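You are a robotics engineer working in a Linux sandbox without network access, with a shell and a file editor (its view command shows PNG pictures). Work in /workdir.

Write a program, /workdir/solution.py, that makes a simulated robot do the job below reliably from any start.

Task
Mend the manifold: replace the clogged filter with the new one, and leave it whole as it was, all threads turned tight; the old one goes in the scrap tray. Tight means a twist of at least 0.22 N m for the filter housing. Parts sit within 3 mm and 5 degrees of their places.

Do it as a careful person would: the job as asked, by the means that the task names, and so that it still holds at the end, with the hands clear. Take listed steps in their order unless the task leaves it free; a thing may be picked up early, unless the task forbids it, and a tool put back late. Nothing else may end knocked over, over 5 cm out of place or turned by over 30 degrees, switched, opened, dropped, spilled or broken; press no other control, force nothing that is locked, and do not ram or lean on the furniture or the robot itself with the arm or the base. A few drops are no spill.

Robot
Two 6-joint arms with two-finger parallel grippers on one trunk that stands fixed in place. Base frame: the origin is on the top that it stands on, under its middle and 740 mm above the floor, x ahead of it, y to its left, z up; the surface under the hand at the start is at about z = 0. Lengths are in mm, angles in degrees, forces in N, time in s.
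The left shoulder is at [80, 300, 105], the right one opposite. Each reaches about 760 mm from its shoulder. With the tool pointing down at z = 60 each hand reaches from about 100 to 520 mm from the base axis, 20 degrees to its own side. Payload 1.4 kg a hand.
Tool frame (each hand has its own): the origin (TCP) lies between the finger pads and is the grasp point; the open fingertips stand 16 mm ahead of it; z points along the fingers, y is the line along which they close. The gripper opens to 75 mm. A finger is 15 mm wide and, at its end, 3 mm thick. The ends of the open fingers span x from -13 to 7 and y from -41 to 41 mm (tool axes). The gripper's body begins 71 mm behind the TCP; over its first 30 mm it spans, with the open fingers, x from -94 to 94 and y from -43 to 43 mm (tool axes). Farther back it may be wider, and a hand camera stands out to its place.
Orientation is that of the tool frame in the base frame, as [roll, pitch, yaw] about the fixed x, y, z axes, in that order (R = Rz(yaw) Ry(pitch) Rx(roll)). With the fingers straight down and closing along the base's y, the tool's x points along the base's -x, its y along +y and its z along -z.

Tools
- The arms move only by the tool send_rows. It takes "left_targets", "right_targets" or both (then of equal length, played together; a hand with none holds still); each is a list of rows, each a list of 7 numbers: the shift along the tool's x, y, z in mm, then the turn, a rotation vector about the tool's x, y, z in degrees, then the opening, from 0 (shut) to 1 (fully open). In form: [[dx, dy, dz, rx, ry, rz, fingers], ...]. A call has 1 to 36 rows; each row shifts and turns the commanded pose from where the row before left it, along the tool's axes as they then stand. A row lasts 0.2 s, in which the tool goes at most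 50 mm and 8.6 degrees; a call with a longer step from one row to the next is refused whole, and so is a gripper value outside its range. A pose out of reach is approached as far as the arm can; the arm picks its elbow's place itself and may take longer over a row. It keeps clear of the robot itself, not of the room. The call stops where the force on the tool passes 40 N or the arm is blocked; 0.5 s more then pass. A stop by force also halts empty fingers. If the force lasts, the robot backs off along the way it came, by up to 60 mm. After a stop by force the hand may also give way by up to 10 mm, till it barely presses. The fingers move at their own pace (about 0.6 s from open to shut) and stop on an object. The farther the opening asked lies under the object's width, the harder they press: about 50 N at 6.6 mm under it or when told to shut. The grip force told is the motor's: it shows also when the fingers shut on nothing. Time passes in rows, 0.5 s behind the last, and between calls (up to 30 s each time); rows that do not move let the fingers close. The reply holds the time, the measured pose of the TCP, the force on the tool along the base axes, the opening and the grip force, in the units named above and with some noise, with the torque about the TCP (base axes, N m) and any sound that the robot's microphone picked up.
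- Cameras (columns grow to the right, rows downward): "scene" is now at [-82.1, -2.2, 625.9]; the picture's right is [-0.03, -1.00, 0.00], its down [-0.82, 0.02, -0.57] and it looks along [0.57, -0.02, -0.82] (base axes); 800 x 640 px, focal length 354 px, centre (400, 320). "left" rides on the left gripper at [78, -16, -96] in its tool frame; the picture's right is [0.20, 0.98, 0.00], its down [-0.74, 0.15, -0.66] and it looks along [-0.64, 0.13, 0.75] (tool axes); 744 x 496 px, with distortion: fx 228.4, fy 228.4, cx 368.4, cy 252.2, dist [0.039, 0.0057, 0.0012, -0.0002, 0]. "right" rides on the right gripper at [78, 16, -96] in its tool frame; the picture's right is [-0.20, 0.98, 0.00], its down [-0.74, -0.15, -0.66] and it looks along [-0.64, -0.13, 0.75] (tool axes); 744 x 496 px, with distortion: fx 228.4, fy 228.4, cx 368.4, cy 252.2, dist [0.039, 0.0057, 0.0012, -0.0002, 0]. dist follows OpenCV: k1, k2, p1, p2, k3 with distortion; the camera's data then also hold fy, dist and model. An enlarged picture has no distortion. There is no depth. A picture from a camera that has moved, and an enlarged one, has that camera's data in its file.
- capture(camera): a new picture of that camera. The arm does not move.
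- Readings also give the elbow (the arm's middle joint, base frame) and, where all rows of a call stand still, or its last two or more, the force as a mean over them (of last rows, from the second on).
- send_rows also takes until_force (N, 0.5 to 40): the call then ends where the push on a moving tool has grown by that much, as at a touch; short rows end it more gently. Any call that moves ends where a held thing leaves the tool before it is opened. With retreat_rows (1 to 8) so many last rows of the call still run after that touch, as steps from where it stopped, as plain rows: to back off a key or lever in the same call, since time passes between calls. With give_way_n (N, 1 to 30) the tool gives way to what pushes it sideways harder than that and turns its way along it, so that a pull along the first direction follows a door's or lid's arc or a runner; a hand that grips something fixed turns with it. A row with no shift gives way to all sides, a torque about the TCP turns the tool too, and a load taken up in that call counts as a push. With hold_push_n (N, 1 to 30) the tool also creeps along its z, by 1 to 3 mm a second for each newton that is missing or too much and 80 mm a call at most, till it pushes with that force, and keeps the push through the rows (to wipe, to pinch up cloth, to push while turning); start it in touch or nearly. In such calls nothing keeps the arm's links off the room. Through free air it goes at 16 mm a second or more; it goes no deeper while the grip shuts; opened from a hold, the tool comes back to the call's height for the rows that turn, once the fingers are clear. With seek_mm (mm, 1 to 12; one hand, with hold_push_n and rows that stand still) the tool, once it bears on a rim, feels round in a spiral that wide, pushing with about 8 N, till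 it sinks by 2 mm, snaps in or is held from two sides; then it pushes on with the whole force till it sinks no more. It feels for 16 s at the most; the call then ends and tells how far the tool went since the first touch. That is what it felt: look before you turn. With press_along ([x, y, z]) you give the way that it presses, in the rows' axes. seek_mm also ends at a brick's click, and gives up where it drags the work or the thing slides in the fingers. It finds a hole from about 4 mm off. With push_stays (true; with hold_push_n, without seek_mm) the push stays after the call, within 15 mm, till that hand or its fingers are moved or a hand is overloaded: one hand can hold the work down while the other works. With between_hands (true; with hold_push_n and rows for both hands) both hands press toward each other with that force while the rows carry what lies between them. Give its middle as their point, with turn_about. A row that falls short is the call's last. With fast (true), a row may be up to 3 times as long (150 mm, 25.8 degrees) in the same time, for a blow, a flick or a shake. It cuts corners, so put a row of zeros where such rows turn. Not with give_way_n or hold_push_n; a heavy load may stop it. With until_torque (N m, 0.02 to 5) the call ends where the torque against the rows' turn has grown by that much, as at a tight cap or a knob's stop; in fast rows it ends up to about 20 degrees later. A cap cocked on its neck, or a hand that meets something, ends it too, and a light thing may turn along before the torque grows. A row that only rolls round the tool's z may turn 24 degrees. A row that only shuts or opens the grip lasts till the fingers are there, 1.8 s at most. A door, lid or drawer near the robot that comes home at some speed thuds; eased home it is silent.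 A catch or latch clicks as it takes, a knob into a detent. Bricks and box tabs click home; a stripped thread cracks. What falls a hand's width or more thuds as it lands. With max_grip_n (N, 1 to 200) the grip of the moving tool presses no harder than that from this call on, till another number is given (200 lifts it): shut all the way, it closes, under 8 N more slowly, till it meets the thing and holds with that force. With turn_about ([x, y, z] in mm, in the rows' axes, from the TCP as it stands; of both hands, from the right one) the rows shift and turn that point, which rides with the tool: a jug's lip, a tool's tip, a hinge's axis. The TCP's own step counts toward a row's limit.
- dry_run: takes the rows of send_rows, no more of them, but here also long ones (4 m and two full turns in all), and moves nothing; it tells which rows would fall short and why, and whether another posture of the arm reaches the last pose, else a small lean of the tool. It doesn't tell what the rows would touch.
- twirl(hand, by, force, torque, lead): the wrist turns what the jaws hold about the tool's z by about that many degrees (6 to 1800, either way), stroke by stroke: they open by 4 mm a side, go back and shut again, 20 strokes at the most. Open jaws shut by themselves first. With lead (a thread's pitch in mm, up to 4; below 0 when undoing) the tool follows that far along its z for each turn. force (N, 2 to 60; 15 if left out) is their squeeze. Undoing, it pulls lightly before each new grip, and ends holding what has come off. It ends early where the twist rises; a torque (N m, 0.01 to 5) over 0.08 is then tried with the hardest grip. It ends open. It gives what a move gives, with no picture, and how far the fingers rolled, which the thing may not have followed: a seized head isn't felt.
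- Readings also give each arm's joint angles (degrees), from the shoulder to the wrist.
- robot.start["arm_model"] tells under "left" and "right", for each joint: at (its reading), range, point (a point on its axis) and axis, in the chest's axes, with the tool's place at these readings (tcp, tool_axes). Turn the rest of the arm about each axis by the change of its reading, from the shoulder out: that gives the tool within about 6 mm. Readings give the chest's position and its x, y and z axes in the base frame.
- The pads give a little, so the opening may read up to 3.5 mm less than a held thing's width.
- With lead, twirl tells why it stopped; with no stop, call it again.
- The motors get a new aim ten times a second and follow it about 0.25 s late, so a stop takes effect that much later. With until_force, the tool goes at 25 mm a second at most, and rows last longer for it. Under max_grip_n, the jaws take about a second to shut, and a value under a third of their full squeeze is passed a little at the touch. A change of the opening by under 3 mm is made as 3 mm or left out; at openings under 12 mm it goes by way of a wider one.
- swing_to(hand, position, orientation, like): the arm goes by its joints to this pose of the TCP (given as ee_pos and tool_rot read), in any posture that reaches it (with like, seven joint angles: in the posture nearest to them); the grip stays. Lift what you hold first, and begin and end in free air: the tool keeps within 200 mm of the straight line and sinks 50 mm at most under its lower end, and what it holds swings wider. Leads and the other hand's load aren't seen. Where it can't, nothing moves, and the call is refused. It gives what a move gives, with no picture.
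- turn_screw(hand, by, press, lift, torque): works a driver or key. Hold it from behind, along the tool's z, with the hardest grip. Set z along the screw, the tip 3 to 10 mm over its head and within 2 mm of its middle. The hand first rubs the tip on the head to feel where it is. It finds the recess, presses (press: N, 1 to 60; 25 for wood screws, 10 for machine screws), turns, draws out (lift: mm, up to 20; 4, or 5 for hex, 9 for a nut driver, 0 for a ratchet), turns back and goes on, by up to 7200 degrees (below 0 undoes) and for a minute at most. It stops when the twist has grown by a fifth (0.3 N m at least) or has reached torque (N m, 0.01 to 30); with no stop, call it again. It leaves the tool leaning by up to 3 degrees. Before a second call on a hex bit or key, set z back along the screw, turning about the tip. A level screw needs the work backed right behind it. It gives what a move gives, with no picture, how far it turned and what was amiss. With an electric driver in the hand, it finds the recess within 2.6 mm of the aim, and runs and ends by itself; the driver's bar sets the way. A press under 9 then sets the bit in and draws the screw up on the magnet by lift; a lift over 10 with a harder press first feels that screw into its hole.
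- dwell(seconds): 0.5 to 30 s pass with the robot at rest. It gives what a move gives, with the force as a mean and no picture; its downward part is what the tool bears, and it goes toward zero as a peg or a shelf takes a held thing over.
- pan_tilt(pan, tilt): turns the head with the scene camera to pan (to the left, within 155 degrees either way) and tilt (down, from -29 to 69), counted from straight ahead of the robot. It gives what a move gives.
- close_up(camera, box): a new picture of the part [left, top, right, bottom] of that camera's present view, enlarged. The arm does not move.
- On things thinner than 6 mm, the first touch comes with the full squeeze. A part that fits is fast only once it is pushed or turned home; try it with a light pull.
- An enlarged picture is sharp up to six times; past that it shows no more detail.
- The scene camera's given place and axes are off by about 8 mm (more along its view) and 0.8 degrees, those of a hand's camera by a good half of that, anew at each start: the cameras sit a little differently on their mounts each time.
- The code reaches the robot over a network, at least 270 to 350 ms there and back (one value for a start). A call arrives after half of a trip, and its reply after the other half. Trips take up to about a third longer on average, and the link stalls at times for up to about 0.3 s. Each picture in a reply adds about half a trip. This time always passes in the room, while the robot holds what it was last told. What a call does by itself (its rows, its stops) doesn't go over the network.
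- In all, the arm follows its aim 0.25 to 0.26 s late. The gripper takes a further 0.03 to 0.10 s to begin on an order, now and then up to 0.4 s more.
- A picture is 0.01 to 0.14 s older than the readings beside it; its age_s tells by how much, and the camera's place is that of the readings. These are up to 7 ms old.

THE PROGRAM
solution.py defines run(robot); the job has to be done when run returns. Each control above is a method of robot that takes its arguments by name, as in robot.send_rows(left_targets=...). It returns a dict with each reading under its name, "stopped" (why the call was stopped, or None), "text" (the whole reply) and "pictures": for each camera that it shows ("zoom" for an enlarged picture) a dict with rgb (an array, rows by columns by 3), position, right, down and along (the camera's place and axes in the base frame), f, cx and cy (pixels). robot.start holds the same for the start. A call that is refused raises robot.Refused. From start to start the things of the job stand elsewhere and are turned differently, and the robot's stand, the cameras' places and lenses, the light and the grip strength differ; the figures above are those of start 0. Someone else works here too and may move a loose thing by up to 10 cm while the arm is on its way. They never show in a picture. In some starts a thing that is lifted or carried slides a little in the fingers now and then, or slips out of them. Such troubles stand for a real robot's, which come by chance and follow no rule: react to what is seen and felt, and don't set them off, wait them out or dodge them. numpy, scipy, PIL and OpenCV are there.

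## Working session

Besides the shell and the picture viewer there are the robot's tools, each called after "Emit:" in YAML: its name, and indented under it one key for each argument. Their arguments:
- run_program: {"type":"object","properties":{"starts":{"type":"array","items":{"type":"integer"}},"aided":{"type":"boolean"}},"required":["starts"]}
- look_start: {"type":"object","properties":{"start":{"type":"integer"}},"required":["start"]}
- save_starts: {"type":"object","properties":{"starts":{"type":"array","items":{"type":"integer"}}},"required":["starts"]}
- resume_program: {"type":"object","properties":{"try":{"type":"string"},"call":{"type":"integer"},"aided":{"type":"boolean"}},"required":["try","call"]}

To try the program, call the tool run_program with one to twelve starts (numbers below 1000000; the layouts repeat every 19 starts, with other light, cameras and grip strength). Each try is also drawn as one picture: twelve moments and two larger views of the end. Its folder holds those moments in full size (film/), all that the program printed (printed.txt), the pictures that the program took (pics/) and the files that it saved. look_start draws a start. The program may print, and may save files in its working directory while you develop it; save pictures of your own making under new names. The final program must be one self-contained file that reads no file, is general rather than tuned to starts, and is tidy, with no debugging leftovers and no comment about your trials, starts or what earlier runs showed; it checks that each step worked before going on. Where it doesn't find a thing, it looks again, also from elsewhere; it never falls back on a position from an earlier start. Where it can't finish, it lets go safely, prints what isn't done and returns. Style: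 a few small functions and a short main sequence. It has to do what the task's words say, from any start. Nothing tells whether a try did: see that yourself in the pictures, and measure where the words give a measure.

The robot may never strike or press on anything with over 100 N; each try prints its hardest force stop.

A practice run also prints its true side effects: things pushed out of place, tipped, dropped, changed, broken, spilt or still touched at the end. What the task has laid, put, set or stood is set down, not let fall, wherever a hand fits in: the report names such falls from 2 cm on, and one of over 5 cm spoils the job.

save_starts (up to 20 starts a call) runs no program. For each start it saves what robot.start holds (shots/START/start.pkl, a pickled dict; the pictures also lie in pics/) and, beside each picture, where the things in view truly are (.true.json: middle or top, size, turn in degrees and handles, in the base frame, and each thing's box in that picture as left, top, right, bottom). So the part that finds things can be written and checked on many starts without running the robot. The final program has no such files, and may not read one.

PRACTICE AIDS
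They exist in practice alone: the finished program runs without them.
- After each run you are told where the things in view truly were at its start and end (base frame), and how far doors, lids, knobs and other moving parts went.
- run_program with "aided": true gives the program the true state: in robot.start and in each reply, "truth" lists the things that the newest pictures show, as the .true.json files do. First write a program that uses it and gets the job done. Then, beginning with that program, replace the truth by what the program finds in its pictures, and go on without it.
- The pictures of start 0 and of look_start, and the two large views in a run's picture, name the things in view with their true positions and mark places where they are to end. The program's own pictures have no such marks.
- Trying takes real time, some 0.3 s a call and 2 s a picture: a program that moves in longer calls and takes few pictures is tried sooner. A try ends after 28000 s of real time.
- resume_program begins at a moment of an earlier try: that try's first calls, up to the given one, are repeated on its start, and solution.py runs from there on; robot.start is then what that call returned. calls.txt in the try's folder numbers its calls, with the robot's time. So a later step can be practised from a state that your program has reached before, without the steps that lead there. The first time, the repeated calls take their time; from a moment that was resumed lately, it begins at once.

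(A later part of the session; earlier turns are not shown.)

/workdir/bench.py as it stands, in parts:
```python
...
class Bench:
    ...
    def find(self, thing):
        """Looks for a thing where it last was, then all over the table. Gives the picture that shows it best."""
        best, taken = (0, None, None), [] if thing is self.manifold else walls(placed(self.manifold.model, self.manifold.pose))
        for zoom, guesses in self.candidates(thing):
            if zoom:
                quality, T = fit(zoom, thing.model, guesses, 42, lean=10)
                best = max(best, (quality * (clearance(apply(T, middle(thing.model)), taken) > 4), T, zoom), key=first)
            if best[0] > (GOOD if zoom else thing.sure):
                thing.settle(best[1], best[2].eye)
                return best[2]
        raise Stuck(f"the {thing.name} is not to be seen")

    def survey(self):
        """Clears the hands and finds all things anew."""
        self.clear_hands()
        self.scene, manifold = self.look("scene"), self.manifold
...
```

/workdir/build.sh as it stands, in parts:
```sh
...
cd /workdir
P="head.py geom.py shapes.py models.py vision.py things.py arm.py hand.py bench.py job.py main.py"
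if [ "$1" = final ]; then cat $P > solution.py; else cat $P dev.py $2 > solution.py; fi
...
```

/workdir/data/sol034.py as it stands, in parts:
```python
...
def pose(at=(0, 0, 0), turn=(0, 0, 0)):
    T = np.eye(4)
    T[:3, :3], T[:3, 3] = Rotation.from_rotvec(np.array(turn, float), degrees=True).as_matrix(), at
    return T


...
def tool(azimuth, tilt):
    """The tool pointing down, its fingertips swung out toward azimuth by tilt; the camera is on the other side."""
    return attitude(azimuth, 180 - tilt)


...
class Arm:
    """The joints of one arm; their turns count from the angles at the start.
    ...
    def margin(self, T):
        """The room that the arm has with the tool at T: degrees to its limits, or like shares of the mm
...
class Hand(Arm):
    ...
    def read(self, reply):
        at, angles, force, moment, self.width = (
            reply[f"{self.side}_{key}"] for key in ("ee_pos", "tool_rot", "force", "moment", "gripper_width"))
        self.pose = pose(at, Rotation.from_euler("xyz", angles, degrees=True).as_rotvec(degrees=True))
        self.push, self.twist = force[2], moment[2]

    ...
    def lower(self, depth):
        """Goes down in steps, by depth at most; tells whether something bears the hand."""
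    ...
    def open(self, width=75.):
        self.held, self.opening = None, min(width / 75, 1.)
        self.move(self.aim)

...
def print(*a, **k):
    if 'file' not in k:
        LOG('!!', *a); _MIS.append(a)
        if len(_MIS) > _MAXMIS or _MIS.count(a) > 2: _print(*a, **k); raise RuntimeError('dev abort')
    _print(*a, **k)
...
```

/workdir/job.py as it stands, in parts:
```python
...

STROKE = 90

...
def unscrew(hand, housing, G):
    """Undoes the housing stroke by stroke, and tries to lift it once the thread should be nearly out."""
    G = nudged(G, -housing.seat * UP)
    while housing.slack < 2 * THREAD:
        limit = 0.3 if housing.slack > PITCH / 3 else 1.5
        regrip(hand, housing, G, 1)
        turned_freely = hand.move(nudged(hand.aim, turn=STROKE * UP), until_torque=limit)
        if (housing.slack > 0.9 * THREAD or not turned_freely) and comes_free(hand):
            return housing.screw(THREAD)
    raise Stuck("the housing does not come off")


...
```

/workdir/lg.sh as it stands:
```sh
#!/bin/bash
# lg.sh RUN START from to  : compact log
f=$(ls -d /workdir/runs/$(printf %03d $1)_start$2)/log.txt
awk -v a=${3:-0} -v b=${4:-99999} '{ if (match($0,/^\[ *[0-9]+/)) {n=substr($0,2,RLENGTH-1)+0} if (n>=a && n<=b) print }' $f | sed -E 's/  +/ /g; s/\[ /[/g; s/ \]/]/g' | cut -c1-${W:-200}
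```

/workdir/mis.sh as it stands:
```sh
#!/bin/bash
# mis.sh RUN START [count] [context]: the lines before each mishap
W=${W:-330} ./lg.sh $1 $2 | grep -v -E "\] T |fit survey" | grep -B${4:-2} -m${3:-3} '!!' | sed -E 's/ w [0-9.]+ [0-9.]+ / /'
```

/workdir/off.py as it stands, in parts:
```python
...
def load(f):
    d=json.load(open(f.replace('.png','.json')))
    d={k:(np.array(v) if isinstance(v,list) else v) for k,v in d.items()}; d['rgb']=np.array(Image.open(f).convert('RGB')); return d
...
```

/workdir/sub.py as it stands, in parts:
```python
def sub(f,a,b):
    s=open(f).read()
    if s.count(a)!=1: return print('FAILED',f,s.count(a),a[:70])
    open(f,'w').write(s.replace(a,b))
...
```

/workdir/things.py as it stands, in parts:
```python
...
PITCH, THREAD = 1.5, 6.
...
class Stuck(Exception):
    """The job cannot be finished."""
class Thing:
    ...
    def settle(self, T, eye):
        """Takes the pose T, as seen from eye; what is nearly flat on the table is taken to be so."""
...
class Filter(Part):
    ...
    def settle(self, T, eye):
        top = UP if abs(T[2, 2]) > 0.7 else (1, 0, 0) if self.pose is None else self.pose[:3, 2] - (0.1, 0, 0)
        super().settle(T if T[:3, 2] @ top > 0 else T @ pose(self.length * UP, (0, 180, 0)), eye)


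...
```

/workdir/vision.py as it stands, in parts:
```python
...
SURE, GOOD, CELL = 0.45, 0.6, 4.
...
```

```bash
cd /workdir && W=260 ./lg.sh 34 137 262 340 | grep -E "fit|T " | cut -c1-170 | head -70
```

```text
[264 507.1] T newfil[126,-307,13]y164t90
[265 507.1] fit survey/find mani q=0.75 d=42 [274. 49.1 123.4] moved [5.3 -0.4 -5.6] axis [1.6 -0.7 57.3]
[265 507.1] fit survey filter q=0.08 d=12 [268. 41.3 100.] moved [-0.6 -8.3 0.] axis [-1. -3.7 57.2]
[266 507.1] fit survey/find tray q=0.83 d=42 [261.5 262.4 2.9] moved [6.4 4.7 -11.6] axis [0.7 -1.2 57.3]
[267 507.1] fit survey/find filter q=0.14 d=42 [275.8 -282.1 51.8] moved [31.3 10.4 16.8] axis [8.3 -5.3 56.4]
[268 507.1] fit survey/find filter q=0.60 d=42 [130.5 -291.8 5.3] moved [-9.5 -27.8 -29.7] axis [-15.7 -55.1 -0.4]
[269 507.1] fit survey/find filter q=0.23 d=42 [475.3 394.1 32.9] moved [7.3 18.1 -2.1] axis [32.8 28.5 37.3]
[270 507.1] fit survey/find filter q=0.32 d=42 [225.9 112. 24.9] moved [5.9 -12. -10.1] axis [-48.8 4. -29.8]
[271 507.1] fit survey/find filter q=0.37 d=42 [317.9 113.4 27.9] moved [-2.1 -6.6 -7.1] axis [-45.8 3.3 -34.3]
[272 507.1] fit survey/find filter q=0.21 d=42 [526.5 -513.7 38.2] moved [14.5 -13.7 3.2] axis [-36.9 26.5 -34.9]
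[273 507.1] fit survey/find filter q=0.35 d=42 [427.7 23.7 41.5] moved [15.7 -0.3 6.5] axis [-36.9 -32.6 -29.3]
[276 562.9] fit survey/find filter q=0.14 d=42 [275.2 -281.1 53.1] moved [30.7 11.4 18.1] axis [7.9 -5.8 56.5]
[277 562.9] fit survey/find filter q=0.59 d=42 [130.5 -291.7 5.7] moved [-9.5 -27.7 -29.3] axis [15.6 55.1 0.3]
[278 562.9] fit survey/find filter q=0.24 d=42 [473.3 391.9 36.2] moved [9.3 19.9 1.2] axis [-33.8 -27.4 -37.3]
[279 562.9] fit survey/find filter q=0.46 d=42 [314.4 -16.2 29.4] moved [18.4 3.8 -5.6] axis [-46.8 0.6 -33.]
[280 562.9] fit survey/find filter q=0.32 d=42 [196.4 40.7 20.1] moved [-19.6 28.7 -14.9] axis [47.9 -2.1 31.4]
[281 562.9] fit survey/find filter q=0.33 d=42 [198.3 63.2 18.1] moved [-21.7 11.2 -16.9] axis [-48.1 3. -31.1]
[282 562.9] fit survey/find filter q=0.21 d=42 [545.2 -518.4 31.2] moved [33.2 -18.4 -3.8] axis [19.6 -53.4 -7.]
[284 562.9] fit survey/find filter q=0.08 d=42 [271.2 -261.2 47.8] moved [26.7 31.3 12.8] axis [0.9 0.2 57.3]
[285 562.9] fit survey/find filter q=0.27 d=42 [299.1 -23.9 26.] moved [-0.9 24.1 -9.] axis [-6.4 -51.1 -25.1]
[286 562.9] fit survey/find filter q=0.51 d=42 [317.2 -9.1 68.5] moved [9.2 -45.1 33.5] axis [-50.5 16.1 -21.8]
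[289 662.9] fit survey/find filter q=0.10 d=42 [257.7 -298.1 42.3] moved [13.2 -5.6 7.3] axis [-1.1 -1. 57.3]
[290 662.9] fit survey/find filter q=0.59 d=42 [130.6 -291.9 5.2] moved [-9.4 -27.9 -29.8] axis [-15.7 -55.1 -0.4]
[291 662.9] fit survey/find filter q=0.23 d=42 [475.3 394.1 33.] moved [7.3 18.1 -2.] axis [32.8 28.4 37.4]
[292 662.9] fit survey/find filter q=0.35 d=42 [298.9 -30.4 16.7] moved [2.9 -10.4 -18.3] axis [-1.2 -57.3 -1.3]
[293 662.9] fit survey/find filter q=0.41 d=42 [252.6 -13.2 52.9] moved [32.6 -21.2 17.9] axis [48.9 -0.1 29.8]
[294 662.9] fit survey/find filter q=0.27 d=42 [237.7 84.2 26.8] moved [17.7 24.2 -8.2] axis [50.5 -4.2 26.7]
[295 662.9] fit survey/find filter q=0.34 d=42 [240. 128.5 46.9] moved [20. 36.5 11.9] axis [-10.3 -52.5 -20.6]
[297 662.9] fit survey/find filter q=0.00 d=42 [244.5 -292.5 35.] moved [0. 0. 0.] axis [-0. 0. 57.3]
[298 662.9] fit survey/find filter q=0.34 d=42 [253.5 -47.7 47.9] moved [-18.5 -3.7 12.9] axis [46.7 -1. 33.2]
[299 662.9] fit survey/find filter q=0.45 d=42 [299.2 -11. 81.] moved [-12.8 33. 46.] axis [-43.2 19.4 -32.3]
[300 662.9] fit survey/find filter q=0.41 d=42 [325.4 10.4 56.5] moved [13.4 18.4 21.5] axis [-40.9 21. -34.2]
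[301 662.9] fit survey/find filter q=0.34 d=42 [209.8 -25.5 39.8] moved [1.8 10.5 4.8] axis [-4.8 46.3 33.5]
[302 662.9] fit survey/find filter q=0.35 d=42 [406.9 25. 58.] moved [-17.1 1. 23.] axis [50.4 -12.2 24.4]
[303 662.9] fit survey/find filter q=0.34 d=42 [220.2 96. 56.8] moved [4.2 24. 21.8] axis [-2.4 -43.8 -36.8]
[306 819.7] fit survey/find filter q=0.13 d=42 [276.9 -284.1 52.5] moved [32.4 8.4 17.5] axis [5.8 -1.8 57.]
[307 819.7] fit survey/find filter q=0.59 d=42 [130.7 -292. 4.9] moved [-9.3 -28. -30.1] axis [-15.7 -55.1 -0.3]
[308 819.7] fit survey/find filter q=0.23 d=42 [475.4 394.2 32.8] moved [7.4 18.2 -2.2] axis [32.8 28.5 37.3]
[309 819.7] fit survey/find filter q=0.35 d=42 [299. -30.5 16.5] moved [3. -10.5 -18.5] axis [-1.5 -57.3 -1.]
[310 819.7] fit survey/find filter q=0.27 d=42 [225.5 111. 25.9] moved [5.5 -9. -9.1] axis [48.1 -2.6 31.1]
[311 819.7] fit survey/find filter q=0.32 d=42 [199.6 55.1 15.] moved [-20.4 -40.9 -20.] axis [-47.9 2.4 -31.3]
[312 819.7] fit survey/find filter q=0.47 d=42 [335.2 118.4 4.9] moved [15.2 -1.6 -30.1] axis [45. -2.4 35.4]
[314 819.7] fit survey/find filter q=0.00 d=42 [244.5 -292.5 35.] moved [0. 0. 0.] axis [-0. 0. 57.3]
[318 885.5] fit survey/find filter q=0.15 d=42 [275.5 -281.2 52.7] moved [31. 11.3 17.7] axis [7.8 -5.9 56.5]
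[319 885.5] fit survey/find filter q=0.60 d=42 [131.2 -292.6 3.6] moved [-8.8 -28.6 -31.4] axis [-15.6 -55.1 -0.3]
[320 885.5] fit survey/find filter q=0.27 d=42 [510.7 378. 22.7] moved [42.7 2. -12.3] axis [-17.1 54.5 4.7]
[321 885.5] fit survey/find filter q=0.37 d=42 [315.6 111.2 41.8] moved [-4.4 -4.8 6.8] axis [44.5 -1.3 36.]
[322 885.5] fit survey/find filter q=0.21 d=42 [526.2 -513.6 38.5] moved [14.2 -13.6 3.5] axis [-36.7 26.8 -34.9]
[323 885.5] fit survey/find filter q=0.41 d=42 [227.6 -13.1 39.7] moved [15.6 2.9 4.7] axis [51.6 -0.7 25.]
[324 885.5] fit survey/find filter q=0.34 d=42 [238.4 112.6 29.7] moved [18.4 -7.4 -5.3] axis [-47.4 8.8 -31.]
[326 885.5] fit survey/find filter q=0.00 d=42 [244.5 -292.5 35.] moved [0. 0. 0.] axis [-0. 0. 57.3]
[327 885.5] fit survey/find filter q=0.24 d=42 [445.3 333.6 54.8] moved [-6.7 -26.4 19.8] axis [-46.1 9.8 -32.5]
[328 885.5] fit survey/find filter q=0.38 d=42 [298.7 86.8 39.7] moved [-9.3 6.8 4.7] axis [46.9 0.2 32.9]
[329 885.5] fit survey/find filter q=0.37 d=42 [300.2 95.9 37.8] moved [-7.8 -8.1 2.8] axis [-46.8 -0.1 -33.1]
[330 885.5] fit survey/find filter q=0.30 d=42 [404.4 34.1 43.3] moved [4.4 50.1 8.3] axis [-39.9 27.8 -30.3]
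[331 885.5] fit survey/find filter q=0.31 d=42 [399.8 46.1 53.] moved [-12.2 -1.9 18.] axis [-39.4 27.1 -31.6]
[334 1031.9] fit survey/find filter q=0.14 d=42 [275.5 -281.9 52.2] moved [30.9 10.6 17.2] axis [8.4 -5.3 56.4]
[335 1031.9] fit survey/find filter q=0.60 d=42 [130.8 -292.2 4.5] moved [-9.2 -28.2 -30.5] axis [-15.8 -55.1 -0.4]
[336 1031.9] fit survey/find stopper q=0.86 d=42 [352. 456.4 1.5] moved [6.3 6.5 -9.] axis [-1.1 -2.3 57.2]
[337 1031.9] fit survey/find housing q=0.89 d=42 [221.1 -103.5 43.7] moved [4.3 -1.6 -8.3] axis [0. -1. 57.3]
```

```bash
cd /workdir && cat > mv.py <<'EOF'
import sys,re,glob
# mv.py RUN [starts]: where manifold, tray, board, leaflet moved
run=int(sys.argv[1]); starts=sys.argv[2:] or [d.split('start')[1] for d in sorted(glob.glob(f'runs/{run:03d}_start*'))]
for s in starts:
    last={}; steps=[]; out=[]
    for l in open(f'runs/{run:03d}_start{s}/log.txt'):
        m=re.match(r'\[ *(\d+) +[\d.]+\] +(\S+)',l)
        if not m: continue
        if m[2]=='T':
            for n,x,y,z,yaw in re.findall(r'(\w+)\[(-?\d+),(-?\d+),(-?\d+)\]y(-?\d+)',l):
                if n in('sprman','scrtra','sprboa','sprlea'):
                    v=tuple(map(int,(x,y,yaw)))
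                    if n in last and max(abs(a-b) for a,b in zip(v,last[n][0]))>=2:
                        names=[]
                        for k,w in steps:
                            if k>=last[n][1] and w not in names: names.append(w)
                        out.append(f'  {n} {last[n][1]}..{m[1]} d={[a-b for a,b in zip(v,last[n][0])]} '+' '.join(names[-4:]))
                    last[n]=(v,int(m[1]))
        elif '/' in m[2]: steps.append((int(m[1]),m[2]))
    print(s); 
    for o in out: print(o[:200])
EOF
python3 mv.py 34; ./mis.sh 34 134 1 3 | cut -c1-200; W=200 ./lg.sh 34 134 | grep " T " | grep -o "filsto[^ ]*" | tr '\n' ' '
```

```text
133
134
  sprman 1..95 d=[-4, 2, 3] unscrew/regrip/shut_on set_aside/take/unscrew take/unscrew/comes_free set_aside/take/reach
135
136
137
  sprman 1..108 d=[-3, 2, 2] unscrew/regrip/shut_on set_aside/take/unscrew take/unscrew/comes_free set_aside/take/reach
138
139
140
  sprman 1..98 d=[-2, 1, 1] unscrew/regrip/shut_on set_aside/take/unscrew take/unscrew/comes_free set_aside/take/reach
141
  sprman 1..93 d=[-2, 4, 3] unscrew/regrip/shut_on set_aside/take/unscrew take/unscrew/comes_free set_aside/take/reach
  scrtra 1..192 d=[5, -1, -1] scrap/set_down/reach scrap/set_down/lower scrap/set_down/open scrap/set_down
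  sprboa 235..259 d=[-1, 5, 1] take/close_in/open take/close_in/reach set_aside/take/shut_on set_aside/take/reach
142
  sprman 1..101 d=[-6, 0, 4] unscrew/regrip/shut_on set_aside/take/unscrew take/unscrew/comes_free set_aside/take/reach
149
152
[264 471.1] take/close_in/open l [369.3 185.9 71.6] e [1.1 0.7 3.5] [0.3 -0.6 0.1] F [-0.1 0.8 0.4] M [3 1 0] 
[265 471.1] fit close_in/check_rest/see stopper q=0.43 d=35 [339.6 160.7 44.8] moved [-26.5 -18.7 35.2] axis [-39.2 -23.9 34.4]
[265 471.1] fit close_in/check_rest/see stopper q=0.42 d=45 [336.6 202. 54.6] moved [-29.5 22.6 45.] axis [-27.5 -50.3 -0.8]
[265 471.1] !! Looking again: the stopper is not where it was.
filsto[281,39,138]y-76t0 filsto[282,36,162]y-77t0 filsto[362,178,67]y-138t2 filsto[366,179,11]y-137t0 filsto[299,148,11]y-141t0 filsto[300,147,43]y-141t0 filsto[276,41,185]y-111t1 filsto[282,40,160]y-110t1 filsto[281,39,161]y-111t1 filsto[281,41,162]y-111t1 filsto[282,40,154]y-111t1 filsto[283,39,138]y-111t2 filsto[283,39,138]y-111t0 filsto[282,39,138]y-111t0 
```

```bash
cd /workdir && W=210 ./lg.sh 34 142 20 102 | grep -E "unscrew |comes_free|take/unscrew|shut_on|T " | cut -c1-170 | awk 'NR<=8 || NR>30'; echo; W=200 ./lg.sh 34 141 178 193 | cut -c1-190; echo;  W=200 ./lg.sh 34 141 243 260 | cut -c1-190
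```

```text
[24 48.5] take/unscrew/regrip l [259.2 39.2 122.2] e [-0.3 -0.1 -0.7] [-0.1 -0.3 0.2] F [-2.1 0.6 -1.2] M [-1 -5 6] w 75.0 0.0 
[25 50.4] unscrew/regrip/shut_on l [258.8 39.4 122.2] e [-0.7 0.1 -0.7] [0. -0.2 0.2] F [-2.3 0.3 0.1] M [-10 -22 3] w 48.8 51.6 
[26 53.6] set_aside/take/unscrew l [257.7 40.9 122.6] e [-1.8 1.6 -0.3] [0.8 -0.1 -1.6] F [-0.4 -0.2 0.2] M [59 1 -2] w 48.8 51.5 
[28 58.4] take/unscrew/regrip l [258.6 39.7 122.] e [-0.9 0.4 -1.3] [-0. -0.4 0.6] F [-3.2 1.7 -1.2] M [2 -4 5] w 74.8 0.0 
[29 60.1] unscrew/regrip/shut_on l [259. 39.9 122.2] e [-0.5 0.6 -1.1] [0.2 -0.5 0.] F [-2.2 0.6 0.7] M [-13 -37 4] w 49.0 52.6 
[30 63.5] set_aside/take/unscrew l [257.3 40.8 122.] e [-2.2 1.5 -1.3] [0.9 -0.1 -2.5] F [-0.2 -1.5 0.3] M [76 10 -7] w 48.8 51.9 
[32 68.2] take/unscrew/regrip l [259. 40.2 122.4] e [-0.5 1. -1.2] [0.3 -0.2 0.4] F [-1.5 1.5 -0.8] M [4 0 4] w 74.8 0.0 
[33 70.0] unscrew/regrip/shut_on l [258.7 39.7 122.6] e [-0.8 0.5 -1.] [0.1 -0.2 0.2] F [-0.6 0.5 0.3] M [-14 -19 2] w 48.2 51.8 
[64 146.4] take/unscrew/regrip l [258.4 40.6 125.8] e [-1.1 1.4 -0.9] [0.4 -0.2 0.5] F [-1.3 0.9 -2.] M [0 -3 6] w 75.0 0.0 
[65 148.1] unscrew/regrip/shut_on l [259.1 40.4 126.1] e [-0.4 1.2 -0.6] [0.3 -0.4 0.3] F [-1.6 -0.7 0.5] M [11 -12 6] w 48.8 52.0 
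[66 151.3] set_aside/take/unscrew l [256.8 41.2 125.8] e [-2.7 2. -0.9] [0.8 0. -2.1] F [-1.7 -0.1 0.6] M [73 -14 -5] w 48.8 52.4 
[68 156.0] take/unscrew/regrip l [258.5 40.1 126.4] e [-1. 0.9 -0.6] [-0. -0.5 0.2] F [0. -0.2 -0.3] M [3 -1 4] w 74.8 0.0 
[69 157.8] unscrew/regrip/shut_on l [259.1 40.3 125.9] e [-0.4 1.1 -1.1] [0.1 -0.4 0.1] F [-2.6 0.3 -0.6] M [-16 -17 3] w 49.0 52.2 
[70 161.1] set_aside/take/unscrew l [257.1 41.1 125.9] e [-2.4 1.9 -1.1] [0.9 -0.1 -2.4] F [-2.1 -0.8 -0.2] M [74 -13 -9] w 49.0 51.7 
[72 165.7] take/unscrew/regrip l [259.4 40. 126.9] e [-0.1 0.7 -0.5] [-0.1 -0.3 0.1] F [-2.2 0.6 -2.] M [0 -4 3] w 75.0 0.1 
[73 167.5] unscrew/regrip/shut_on l [258.7 39.4 127.] e [-0.8 0.1 -0.4] [-0.1 -0.1 0.1] F [-0.4 0.8 0.3] M [-2 21 -5] w 48.2 52.0 
[74 170.7] set_aside/take/unscrew l [257.2 40.8 127.1] e [-2.3 1.5 -0.3] [0.8 -0.1 -1.7] F [-1.7 0.6 1.2] M [46 3 -9] w 48.2 51.3 
[76 175.3] take/unscrew/regrip l [258.5 39.6 126.6] e [-1. 0.3 -1.2] [-0. -0.5 0.3] F [-3.8 1.6 -2.3] M [2 -3 7] w 75.0 0.0 
[77 177.2] unscrew/regrip/shut_on l [258.8 40.2 126.9] e [-0.7 0.9 -0.9] [0.1 -0.4 0.2] F [-1.9 0.3 -0.4] M [-3 -32 5] w 49.0 51.8 
[78 180.6] set_aside/take/unscrew l [257.3 41.3 126.7] e [-2.2 2. -1.1] [0.9 0.1 -1.7] F [-2. 0.5 0.1] M [46 -28 -7] w 49.0 52.3 
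[80 185.3] take/unscrew/regrip l [258.7 39.2 127.9] e [-0.8 -0.1 -0.2] [0.1 -0.4 0.3] F [-2.1 2.4 -1.2] M [0 -6 -3] w 75.0 0.0 
[81 187.2] unscrew/regrip/shut_on l [259.1 39.5 127.4] e [-0.4 0.2 -0.7] [0.3 -0.3 0.1] F [-1.8 0.3 1.1] M [-2 -36 0] w 48.2 51.6 
[82 190.5] set_aside/take/unscrew l [257.9 40.9 127.4] e [-1.6 1.6 -0.7] [0.8 -0.2 -2.] F [-0.9 -0.5 0.6] M [65 12 -5] w 48.2 52.2 
[83 191.7] take/unscrew/comes_free l [257. 40.7 128.7] e [-0.9 -0.2 -20.7] [1.3 1.4 0.5] F [1.4 -0.5 -9.9] M [-38 -19 2] w 48.2 51.7 
[84 192.7] take/unscrew/comes_free l [252.8 40.4 129.6] e [-5.1 -0.5 -29.8] [1.9 3.3 1.] F [-0.6 3.3 -17.7] M [-64 -26 3] w 48.2 51.1 
[85 194.0] take/unscrew/comes_free l [253. 40.8 128.2] e [-4.9 -0.1 0.8] [0.6 2. -0.6] F [0.6 -3.7 6.1] M [59 31 7] w 48.0 51.3 
[87 199.0] take/unscrew/regrip l [258.2 40. 127.6] e [-1.3 0.8 -0.9] [0.1 -0.4 0.4] F [-2.5 2.3 -3.] M [1 -3 7] w 75.0 0.0 
[88 200.8] unscrew/regrip/shut_on l [254.3 40.5 127.4] e [-5.2 1.3 -1.1] [0.3 1. -0.2] F [-1.9 0.7 0.8] M [0 11 -3] w 49.0 52.2 
[89 204.0] set_aside/take/unscrew l [251.8 41.3 127.4] e [-7.7 2.1 -1.1] [0.3 1.4 -1.5] F [-2.4 1.7 -0.4] M [20 -11 -8] w 49.0 51.4 
[90 205.3] take/unscrew/comes_free l [250.7 40.9 128.9] e [-1.2 -0.4 -20.5] [1.1 1.3 0.3] F [0. 1.5 -13.5] M [-43 -8 -5] w 49.0 51.3 
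[91 206.5] take/unscrew/comes_free l [250.8 41. 127.9] e [-1. -0.3 0.5] [0.6 0.5 -0.1] F [0.4 -3.7 4.6] M [64 5 4] w 49.0 50.9 
[93 211.4] take/unscrew/regrip l [259. 39.9 129.] e [-0.5 0.7 0.1] [0.2 -0.2 0.3] F [-0.3 -0.4 -0.3] M [0 -1 5] w 75.0 0.1 
[94 213.2] unscrew/regrip/shut_on l [254. 40.4 128.5] e [-5.5 1.2 -0.4] [0.4 0.9 0.1] F [-1.6 0.9 0.1] M [-3 -4 -3] w 48.8 51.9 
[95 216.6] set_aside/take/unscrew l [252.7 41.2 128.6] e [-6.8 2. -0.3] [-0.2 1.8 -1.2] F [-2.1 2.2 0.3] M [2 9 -5] w 48.8 51.0 
[96 217.8] take/unscrew/comes_free l [249.8 44.2 142.6] e [-2.9 3. -8.] [1.2 0.8 0.] F [-0.7 2.8 -4.6] M [-1 -3 0] w 48.8 50.8 
[97 218.9] take/unscrew/comes_free l [250.7 43.6 153.4] e [-2. 2.4 -7.2] [0.9 0.7 0.1] F [-0.6 1.2 -3.] M [-1 -2 3] w 48.8 51.7 
[101 224.0] T sprman[250,39,61]y-58t0 filhou[259,35,217]y-57t2 filsto[250,39,138]y-58t0 clofil[250,39,101]y-59t0

[178 359.3] T clofil[369,210,119]y27t57
[178 359.3] fit scrap/set_down/see tray q=0.85 d=35 [375.1 226.5 14.4] moved [3.6 14.4 -7.3] axis [0.2 4.9 57.1]
[179 359.3] fit set_down/see_held/see filter q=0.88 d=5 [368.5 212.7 120.5] moved [0.1 -0.1 0.4] axis [2. 49.2 29.3]
[180 363.5] scrap/set_down/reach l [379.8 250.4 54.] e [0.8 0.8 1.1] [0.9 -0.4 0.] F [-0.4 -0.1 0.8] M [3 1 1] w 25.2 17.9 
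[181 364.5] scrap/set_down/reach l [375.9 249.6 52.2] e [0.9 0.4 -0.5] [0.8 0.3 0.2] F [0.3 0.2 0.6] M [4 2 0] w 25.2 18.1 
[182 365.6] scrap/set_down/lower l [375.6 249.6 50.1] e [0.5 0.3 1.4] [0.9 0.1 0.1] F [0.5 -0.7 -0.4] M [2 4 4] w 25.2 17.1 
[183 366.6] scrap/set_down/lower l [375.8 249.6 46.6] e [0.7 0.3 1.9] [0.9 -0.1 0.1] F [1. 0. 0.5] M [6 6 1] w 25.2 18.0 
[184 367.8] scrap/set_down/lower l [376.1 249.7 44.] e [0.9 0.3 3.3] [0.8 -0.1 0.1] F [0.4 0.8 1.] M [4 5 1] w 25.2 17.7 
[185 368.9] scrap/set_down/lower l [376.4 248.3 43.4] e [1.2 -1.1 6.7] [0.2 -0.3 0.3] F [0.4 -0.3 3.1] M [-5 3 4] w 25.2 18.0 
[186 369.9] scrap/set_down/lower l [376.5 248. 42.4] e [1.2 -1.4 9.7] [-0.5 -0.4 0.4] F [0.9 -0.3 2.6] M [-6 8 3] w 25.2 18.0 
[187 371.0] scrap/set_down/lower l [377.1 246.2 40.] e [1.8 -3.3 11.3] [-1.2 -0.6 0.6] F [1. 0.8 3.2] M [-10 7 -1] w 25.2 17.8 
[188 372.3] scrap/set_down/open l [376.4 246.2 38.3] e [1.1 -3.3 9.6] [-1.1 -0.7 0.4] F [-0.7 0. 4.6] M [25 -15 5] w 51.3 0.1 
[189 373.9] scrap/set_down l [374. 247.3 70.4] e [-1.3 -2.2 -3.3] [-0.7 0.5 0.3] F [-0.4 -1.4 -0.3] M [-3 -6 2] w 51.3 0.0 
[189 373.9] == survey [] unsure None held [None, None]
[190 375.2] clear_hands/go_over/travel l [374.4 246.1 106.2] e [-0.9 -3.5 -3.4] [-0.7 0.6 0.2] F [-0.5 0.2 -1.9] M [-5 -7 1] w 51.3 0.0 
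[191 378.9] clear_hands/go_over/travel l [262.2 438.7 219.6] e [1.4 -1.8 -0.4] [-0.5 0.3 -0.1] F [1.1 0.7 1.2] M [-7 -2 2] w 51.3 0.0 
[192 378.9] T scrtra[379,224,15]y-69t0 clofil[384,221,17]y-3t90
[193 378.9] fit survey/find mani q=0.74 d=42 [185.5 -10.3 127.4] moved [1.4 0.1 -1.6] axis [0.4 0.3 57.3]

[243 464.7] fit take/close_in/see filter q=0.94 d=35 [327.9 -433.2 14.1] moved [4.6 -35.8 -13.5] axis [-41.9 -39. 2.4]
[244 467.1] take/close_in/reach r [313.6 -442.9 51.7] e [0.5 5.4 1.9] [0.7 -0. 0.2] F [-1. 3.1 0.7] M [6 1 -7] w 57.3 0.1 
[245 468.2] take/close_in/reach r [312.2 -449.6 50.1] e [1. 4.2 1.5] [0.8 -0.2 -0.3] F [-0.9 2.9 -0.8] M [5 0 -1] w 57.3 0.2 
[246 468.2] fit take/close_in/see filter q=0.90 d=12 [326.4 -432.7 12.4] moved [-1.5 0.5 -1.8] axis [-42.1 -38.9 1.5]
[247 470.4] take/close_in/reach r [311.7 -452.2 22.5] e [1.8 -0.6 3.9] [-0.4 -0.4 -0.1] F [-0.6 1. 1.1] M [-3 -6 2] w 57.3 0.2 
[248 471.6] take/close_in/reach r [309.9 -450.2 20.1] e [1.5 -2.7 4.1] [-1. -0.5 0.1] F [-0.7 1.5 2.3] M [-1 -2 -1] w 57.3 0.0 
[249 471.6] fit take/close_in/see filter q=0.80 d=6 [325.1 -431.4 11.3] moved [-1.4 1.4 -1.1] axis [-42.1 -38.8 1.4]
[250 473.4] take/close_in/reach r [310.7 -448.7 19.8] e [3.1 -5.4 5.1] [-1.7 -1. 0.3] F [-2.1 -3. 6.] M [-40 16 8] w 57.3 0.0 
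[251 474.4] take/close_in/reach r [309.9 -449.2 19.4] e [4.2 -8. 5.7] [-2.3 -1.4 0.4] F [-0.9 0.2 4.5] M [-57 27 -12] w 57.3 0.0 
[252 475.5] take/close_in/reach r [310.2 -448.5 19.3] e [5.7 -9.8 6.3] [-3.1 -1.8 0.6] F [-0.1 -2.8 5.4] M [-60 27 -6] w 57.3 0.0 
[253 476.6] take/close_in/reach r [310.1 -448.3 19.] e [7. -11.5 6.6] [-3.8 -2.2 0.9] F [0.8 0.2 6.7] M [-63 24 15] w 57.6 0.9 
[254 477.9] take/close_in/reach r [309.8 -449.3 19.1] e [8.1 -14.1 6.9] [-4.5 -2.7 0.9] F [0.6 -1.8 6.3] M [-73 32 6] w 57.6 0.2 
[255 478.9] take/close_in/reach r [309.8 -448.6 18.8] e [9.1 -16. 7.] [-5.2 -3.2 1.1] F [0.7 -3.5 5.8] M [-68 28 10] w 57.6 0.5 
[256 481.8] set_aside/take/shut_on r [309.2 -448. 18.4] e [8.5 -15.4 6.6] [-5. -3.3 0.8] F [1.6 -2.6 5.2] M [-54 35 27] w 25.5 19.3 
[257 483.3] set_aside/take/reach r [298.4 -429. 43.5] e [-1.9 2.2 -3.7] [0.4 0.2 0.1] F [-0.1 1.1 -0.3] M [-1 -9 -1] w 25.5 19.1 
[258 484.6] set_aside/take/reach r [308.7 -445.2 53.6] e [-2. 3.7 -3.9] [1.8 0.8 -0.2] F [-0.2 0.2 -2.4] M [2 0 -2] w 25.5 18.7 
[259 484.6] T newfil[334,-415,47]y133t90 sprboa[278,-279,12]y-92t0
[259 484.6] fit take/see_held/see filter q=0.82 d=5 [325.2 -428.6 47.4] moved [1.2 -0.8 1.] axis [-42.2 -38.7 2.6]
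[260 487.5] set_down/go_over/travel r [312.3 -448.2 173.] e [1.6 0.6 -4.2] [1.1 0.2 -0.] F [-0.7 2.5 -1.4] M [-6 -1 -4] w 25.5 19.5 
```

```bash
cd /workdir && cat > st.py <<'EOF'
import sys,re,glob
for run in sys.argv[1:]:
  for d in sorted(glob.glob(f'runs/{int(run):03d}_start*')):
    n=0; out=[]; lag=[]
    try: L=open(d+'/log.txt').readlines()
    except: continue
    for l in L:
        if 'set_aside/take/unscrew ' in l:
            n+=1
            if 'stopped' in l: out.append(f'S{n}')
            lag.append(float(re.search(r'e \[.*?\] \[(.*?)\]',l)[1].split()[2]))
        if 'comes_free' in l:
            f=float(re.search(r'F \[(.*?)\]',l)[1].split()[2]); z=float(re.search(r' [lr] \[(.*?)\]',l)[1].split()[2])
            out.append(f'{n}:{f:.0f}')
        if 'take/reach' in l and n: break
    print(d[5:], n, f'lag{sum(lag)/max(len(lag),1):.1f}', ' '.join(out))
EOF
python3 st.py 28 32 33 34
```

```text
028_start0 17 lag0.9 15:-14 15:2 16:-13 16:2 17:-4
028_start16 16 lag0.4 15:-9 15:-14 15:4 16:-5
028_start20 17 lag-1.9 15:-12 15:4 16:-13 16:3 17:-4
028_start21 16 lag0.7 15:-12 15:1 16:-4
028_start22 17 lag-1.7 15:-11 15:4 16:-10 16:-13 16:4 17:-4
028_start25 17 lag0.4 15:-12 15:3 16:-9 16:-15 16:5 17:-5
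028_start28 17 lag0.0 15:-10 15:5 16:-11 16:3 17:-3
028_start29 17 lag-2.9 15:-11 15:4 16:-8 16:-14 16:4 17:-4
028_start30 17 lag-1.6 15:-11 15:3 16:-11 16:4 17:-3
028_start31 16 lag0.6 15:-10 15:4 16:-4
028_start34 17 lag-1.4 15:-15 15:3 16:-15 16:3 17:-4
028_start8 16 lag0.8 15:-12 15:3 16:-4
032_start100 17 lag-2.3 15:-16 15:5 16:-12 16:3 17:-3
032_start101 17 lag-1.6 15:-12 15:4 16:-7 16:-14 16:4 17:-4
032_start102 17 lag-1.0 15:-13 15:4 16:-14 16:4 17:-4
032_start103 16 lag1.1 15:-11 15:2 16:-3
032_start104 17 lag-1.9 15:-14 15:4 16:-14 16:3 17:-3
032_start105 17 lag-2.3 15:-11 15:4 16:-10 16:-15 16:4 17:-3
032_start106 17 lag-1.6 15:-12 15:4 16:-12 16:4 17:-3
032_start107 16 lag0.8 15:-10 15:-10 15:5 16:-2
032_start108 17 lag-0.3 15:-8 15:-11 15:4 16:-12 16:3 17:-3 17:-4
032_start109 16 lag0.6 15:-10 15:-13 15:4 16:-4
032_start110 17 lag-1.2 15:-16 15:2 16:-15 16:2 17:-4
032_start111 17 lag-1.4 15:-11 15:3 16:-9 16:-16 16:6 17:-3 17:-4
033_start114 0 lag0.0 0:-14 0:2 0:-2
033_start115 0 lag0.0 0:-12 0:3 0:-13 0:4 0:-4
033_start116 0 lag0.0 0:-12 0:4 0:-3 0:-3
033_start117 0 lag0.0 0:-12 0:5 0:-12 0:5 0:-3
033_start118 0 lag0.0 0:-13 0:5 0:-13 0:3 0:-5
033_start119 0 lag0.0 0:-18 0:3 0:-17 0:2 0:-4
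033_start120 0 lag0.0 0:-12 0:2 0:-11 0:3 0:-4
033_start121 0 lag0.0 0:-12 0:4 0:-12 0:4 0:-4
033_start122 0 lag0.0 0:-7 0:-13 0:4 0:-11 0:-1 0:-3
033_start123 0 lag0.0 0:-13 0:3 0:-13 0:4 0:-4 0:-5
033_start124 0 lag0.0 0:-12 0:4 0:-10 0:3 0:-4
033_start130 0 lag0.0 0:-10 0:-13 0:3 0:-4
034_start133 16 lag1.2 15:-13 15:2 16:-2
034_start134 17 lag-1.8 15:-13 15:3 16:-10 16:-15 16:5 17:-4
034_start135 16 lag0.7 15:-12 15:2 16:-4
034_start136 17 lag-1.8 15:-6 15:-14 15:4 16:-11 16:6 17:-3
034_start137 17 lag-1.8 15:-7 15:-14 15:4 16:-14 16:4 17:-2 17:-2
034_start138 17 lag-2.2 15:-14 15:3 16:-14 16:0 17:-4
034_start139 17 lag-2.0 15:-12 15:2 16:-10 16:4 17:-3
034_start140 17 lag-0.9 15:-13 15:5 16:-14 16:5 17:-5
034_start141 16 lag0.3 15:-10 15:4 16:-3
034_start142 17 lag-1.9 15:-10 15:-18 15:6 16:-14 16:5 17:-5 17:-3
034_start149 17 lag-1.0 15:-12 15:5 16:-11 16:4 17:-3
034_start152 16 lag1.0 15:-13 15:2 16:-3
```

```bash
cd /workdir && cat t33.py; cat off.py | head -30; cat > t36.py <<'EOF'
import pickle, numpy as np
from itertools import product
exec(''.join(open(f+'.py').read() for f in 'head geom shapes models vision things arm hand bench job main'.split()))
st=pickle.load(open('shots/0/start.pkl','rb'))
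m=st['arm_model']['right']; print(np.round(m['range']), np.round(m['point']), np.round(m['tcp']))
arms=[Arm(st,'left'),Arm(st,'right')]
xs=range(200,40,-20); ys=range(-100,-460,-20)
print('    ',' '.join(f'{-y:4d}' for y in ys))
for x in xs:
    row=[]
    for y in ys:
        c=''
        for a,n in zip(arms,'LR'):
            best=-99
            for az,tilt in product(range(0,360,30),(0,15,30,38)):
                if tilt==0 and az>0 and 0: continue
                T=pose((x,y,22))@tool(az,tilt)
                best=max(best,a.margin(T))
                if best>4: break
            c+=n if best>4 else n.lower() if best>0 else '.'
        row.append(f'{c:>4s}')
    print(f'{x:4d}',' '.join(row),flush=True)
EOF
time python3 t36.py
```

```text
exec(open('t29.py').read().split("if __name__")[0])
n=int(sys.argv[1]); name=sys.argv[2]; b=bench_of(n); part=getattr(b,name); b.manifold.carry([b.new,b.stopper][:2 if name=='housing' else 1])
print(b.manifold.pose[:2,3],b.tray.pose[:2,3]); W=walls(b.solids(part))
for x in range(440,70,-45):
    row=''
    for y in range(400,-401,-80):
        c=''
        for az in (10,70,130):
            part.pose=part.rest_at(np.array([x,y,0.]),attitude(az,90))
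            if clearance(apply(part.pose,corners(part.model)),W)<0 or min(norm(np.array([x,y])-p) for p in ((60,300),(60,-300),(0,0)))<90: c+='#'; continue
            ws=[(s,k%3) for h in b.hands for k,(s,_,_) in enumerate(grips(b,h,part)) if s>0]
            c+='o' if any(k==0 for s,k in ws) else 'r' if ws else 'd' if any(s>0 for h in b.hands for s,_,_ in grips(b,h,part,part.width+3)) else 'X'
        row+=c+' '
    print(x,row,flush=True)
# offline helpers
import pickle,json,glob,os
for f in ('head','geom','shapes','models','vision','things','arm','hand','bench','job'):
    if os.path.exists(f'/workdir/{f}.py'): exec(open(f'/workdir/{f}.py').read())
np.set_printoptions(precision=2,suppress=True,linewidth=200)
from PIL import Image
def load(f):
    d=json.load(open(f.replace('.png','.json')))
    d={k:(np.array(v) if isinstance(v,list) else v) for k,v in d.items()}; d['rgb']=np.array(Image.open(f).convert('RGB')); return d
def draw(view,solids,img=None,col=(0,255,0),k=1,sp=5):
    img=cv2.resize(view.rgb.astype(np.uint8),None,fx=k,fy=k,interpolation=cv2.INTER_CUBIC) if img is None else img
    s,n,t=outline(view,solids,sp)
    for u in view.project(s): cv2.circle(img,tuple(int(round(c*16)) for c in (u+.5)*k-.5),12,col,-1,cv2.LINE_AA,4)
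    return img
def sheet(ims,c,name='/workdir/tmp/a.jpg',s=1):
    ims=[cv2.resize(i,None,fx=s,fy=s,interpolation=cv2.INTER_AREA) for i in ims]
    w=max(i.shape[1] for i in ims);h=max(i.shape[0] for i in ims)
    W=np.zeros((h*((len(ims)+c-1)//c),w*c,3),np.uint8)
    for k,i in enumerate(ims): W[(k//c)*h:(k//c)*h+i.shape[0],(k%c)*w:(k%c)*w+i.shape[1]]=i
    Image.fromarray(W).save(name,quality=90)
def toolpose(p,R):
    T=np.eye(4);T[:3,:3]=R;T[:3,3]=p;return T
def tilt(T): return np.degrees(np.arccos(np.clip(T[2,2],-1,1)))
def tune(make,p0,sig,items,rounds=5,reach=4,lean=5):
    """fit shape parameters; items = [view, T, covers, kwargs]"""
    p=np.array(p0,float)
    for rd in range(rounds):
        Js=[];rs=[]
        for it in items:
            v=it[0]; q,it[1]=fit(v,make(p,**it[3]),[it[1]],doubt=4,lean=lean,covers=it[2]); T=it[1]
[[-148.  173.]
 [ -88.  118.]
 [   0.    0.]
 [   2.  175.]
 [ -88.   88.]
 [   2.  178.]
 [-118.  118.]] [[  60. -300.  -41.]
 [  80. -300.    0.]
 [  80. -300.    0.]
 [ 194. -299.  238.]
 [ 446. -297.  258.]
 [ 484. -297.  183.]
 [ 444. -296.  148.]] [ 399. -294.   18.]
      100  120  140  160  180  200  220  240  260  280  300  320  340  360  380  400  420  440
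 200   LR   LR   LR   LR   LR   Lr   Lr   Lr   l.   ..   ..   ..   ..   .r   .r   .r   .R   .R
 180   LR   LR   LR   LR   Lr   Lr   L.   ..   ..   ..   ..   ..   ..   ..   ..   .r   .r   .R
 160   LR   LR   LR   Lr   Lr   L.   l.   ..   ..   ..   ..   ..   ..   ..   ..   ..   .r   .r
 140   LR   LR   LR   Lr   L.   L.   ..   ..   ..   ..   ..   ..   ..   ..   ..   ..   ..   .r
 120   LR   LR   Lr   Lr   L.   ..   ..   ..   ..   ..   ..   ..   ..   ..   ..   ..   ..   ..
 100   LR   LR   Lr   L.   l.   ..   ..   ..   ..   ..   ..   ..   ..   ..   ..   ..   ..   ..
  80   LR   LR   Lr   L.   l.   ..   ..   ..   ..   ..   ..   ..   ..   ..   ..   ..   ..   ..
  60   LR   LR   Lr   L.   ..   ..   ..   ..   ..   ..   ..   ..   ..   ..   ..   ..   ..   ..
real	1m13.865s
user	1m12.832s
sys	0m0.139s
```

```bash
cd /workdir && mkdir -p old4 && cp head.py geom.py shapes.py models.py vision.py things.py arm.py hand.py bench.py job.py main.py old4/ && cat > ed.py <<'EOF'
from sub import *
sub('job.py','STROKE = 90','STROKE = 94')
sub('job.py','housing.slack > 0.9 * THREAD or','housing.slack > THREAD or')
sub('bench.py','''            if best[0] > (GOOD if zoom else thing.sure):
                thing.settle(best[1], best[2].eye)
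                return best[2]
        raise Stuck(f"the {thing.name} is not to be seen")
''','''            if best[0] > (GOOD if zoom else thing.sure):
                break
        quality, T, zoom = best
        if quality < min(thing.sure, 0.55):
            raise Stuck(f"the {thing.name} is not to be seen")
        thing.settle(T, zoom.eye)
        return zoom
''')
EOF
python3 ed.py; grep -n "THREAD\|STROKE" job.py things.py; for s in 133 134 137 141 142; do echo $s $(W=300 ./lg.sh 34 $s | grep -E "tighten/screw_on " | sed -E 's/.*M \[ *(-?[0-9]+) +(-?[0-9]+) +(-?[0-9]+)\].*/\3/' | tr '\n' ' '); done
```

```text
job.py:4:STROKE = 94
job.py:39:            poses += [nudged(G, 30 * UP, k * STROKE / 2 * UP) for k in (-1, 1)]
job.py:226:    start = nudged(G, housing.seat * UP, -way * STROKE / 2 * UP)
job.py:233:    housing.screw(housing.slack + way * PITCH * STROKE / 360)
job.py:253:    while housing.slack < 2 * THREAD:
job.py:256:        turned_freely = hand.move(nudged(hand.aim, turn=STROKE * UP), until_torque=limit)
job.py:257:        if (housing.slack > THREAD or not turned_freely) and comes_free(hand):
job.py:258:            return housing.screw(THREAD)
job.py:265:    while housing.slack > -THREAD / 2:
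job.py:267:        end = nudged(hand.aim, turn=-STROKE * UP)
things.py:4:PITCH, THREAD = 1.5, 6.
things.py:99:        self.seat += np.clip(slack, 0, THREAD) - np.clip(self.slack, 0, THREAD)
133 6 7 5 6 6 7 9 7 6 3 7 4 7 5 9 13 -27 30 39 47 41 44 52 77 17
134 6 10 3 9 7 11 7 4 9 10 7 5 6 9 5 7 -20 21 31 28 32 39 37 38 39 54 86 27
137
141 4 4 9 9 5 11 5 6 9 9 6 7 9 8 10 -23 31 31 33 36 44 39 39 43 64 14
142 9 7 4 7 9 3 2 10 8 10 1 9 10 11 7 19 -19 19 27 32 40 39 44 42 46 83 30
```

```bash
cd /workdir && for f in head geom shapes models vision things arm hand bench job main; do awk -v f=$f 'length>120{print f":"FNR": "length": "$0}' $f.py; done; python3 -m pyflakes --version 2>&1; python3 -m pycodestyle --version 2>&1; wc -l head.py geom.py shapes.py models.py vision.py things.py arm.py hand.py bench.py job.py main.py
```

```text
models:10: 136: BRASS, BOLT = [turned(YELLOW, (9.5, 45), (9.5, 53.4)), turned(YELLOW, (6.2, 53.4), (6.2, 69.1))], [turned(YELLOW, (4.4, 12), (4.4, 17))]
vision:66: 135:         return 160 * norm(inner - outer, axis=-1) / ((inner + outer).mean(-1) + 40) * np.where(tints.any(-1), np.tanh(hue / 0.15), 0.5)
vision:131: 123:     strength = np.max([view.contrast(pixels + 1.5 * (k - bands // 2) * blur * normals, normals, tints, max(1, round(blur)))
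vision:133: 129:     scores = np.tanh(strength / (27 - 2 * bands)).sum(1) / (len(spots) + 5) * (1 - 0.15 * (norm(shifts, axis=1) / line[-1]) ** 2)
things:72: 123:         super().__init__("stopper", PLUG, (0.75, -0.65, -0.3), 26, seat=127, stops=(150, 142), hold=22, bite=9, squeeze=20)
things:75: 123:         return [pose(), attitude(0, 180)] + [attitude(azimuth, lean) for lean in (56, 90) for azimuth in range(0, 360, 24)]
things:82: 123:         model = [turned(ends, (13.5, 0), (13.5, 9)), turned(mesh, (13, 9), (13, 61)), turned(ends, (13.5, 61), (13.5, 70)),
things:95: 123:         super().__init__("housing", SHELL, (-0.03, 0.07, -1.1), 55, seat=52, stops=(160, 76), hold=72, bite=0, squeeze=200)
arm:42: 123:         zero, limits, self.axes, points = (np.array(model[key], float)[moving] for key in ("at", "range", "axis", "point"))
hand:63: 122:         if not self.move(*self.route(self.aim, end, level), pace=36) or end[2, 3] > T[2, 3] and not self.move(T, pace=25):
hand:140: 122:         T = self.see(self.held, [nudged(self.pose @ self.grip, -slid * UP) for slid in range(0, 45, 11)], 5, view, covers)
bench:12: 123:     peaks = (score == maximum_filter(score, int(1.5 * max(thing.size, 30) / CELL))) & (score > 0.03) & (TABLE[..., 0] > 70)
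bench:102: 121:             for guesses in last + [[thing.rest_at(spot, rest) for rest in thing.rests()] for spot in blobs(view, thing)]:
bench:109: 127:         best, taken = (0, None, None), [] if thing is self.manifold else walls(placed(self.manifold.model, self.manifold.pose))
job:51: 123:         score = 0.7 ** rank * ease(bench, hand, [T @ inv(grip), nudged(T @ inv(grip), rise * UP)], part.width + 16, solids)
job:54: 123:             score += 30 * (1 + T[:3, 2] @ inward) + 6 * ease(bench, hand, [G, nudged(G, 60 * UP)], part.width + 26, solids)
job:76: 125:             plans += [(score * there, hand, G, T) for there, T in stances(bench, hand, part, grip, *goal(hand)) if there > 0]
python3.13: No module named pyflakes
python3.13: No module named pycodestyle
   11 head.py
   53 geom.py
   54 shapes.py
   20 models.py
  179 vision.py
  119 things.py
  110 arm.py
  141 hand.py
  155 bench.py
  276 job.py
  115 main.py
 1233 total
```

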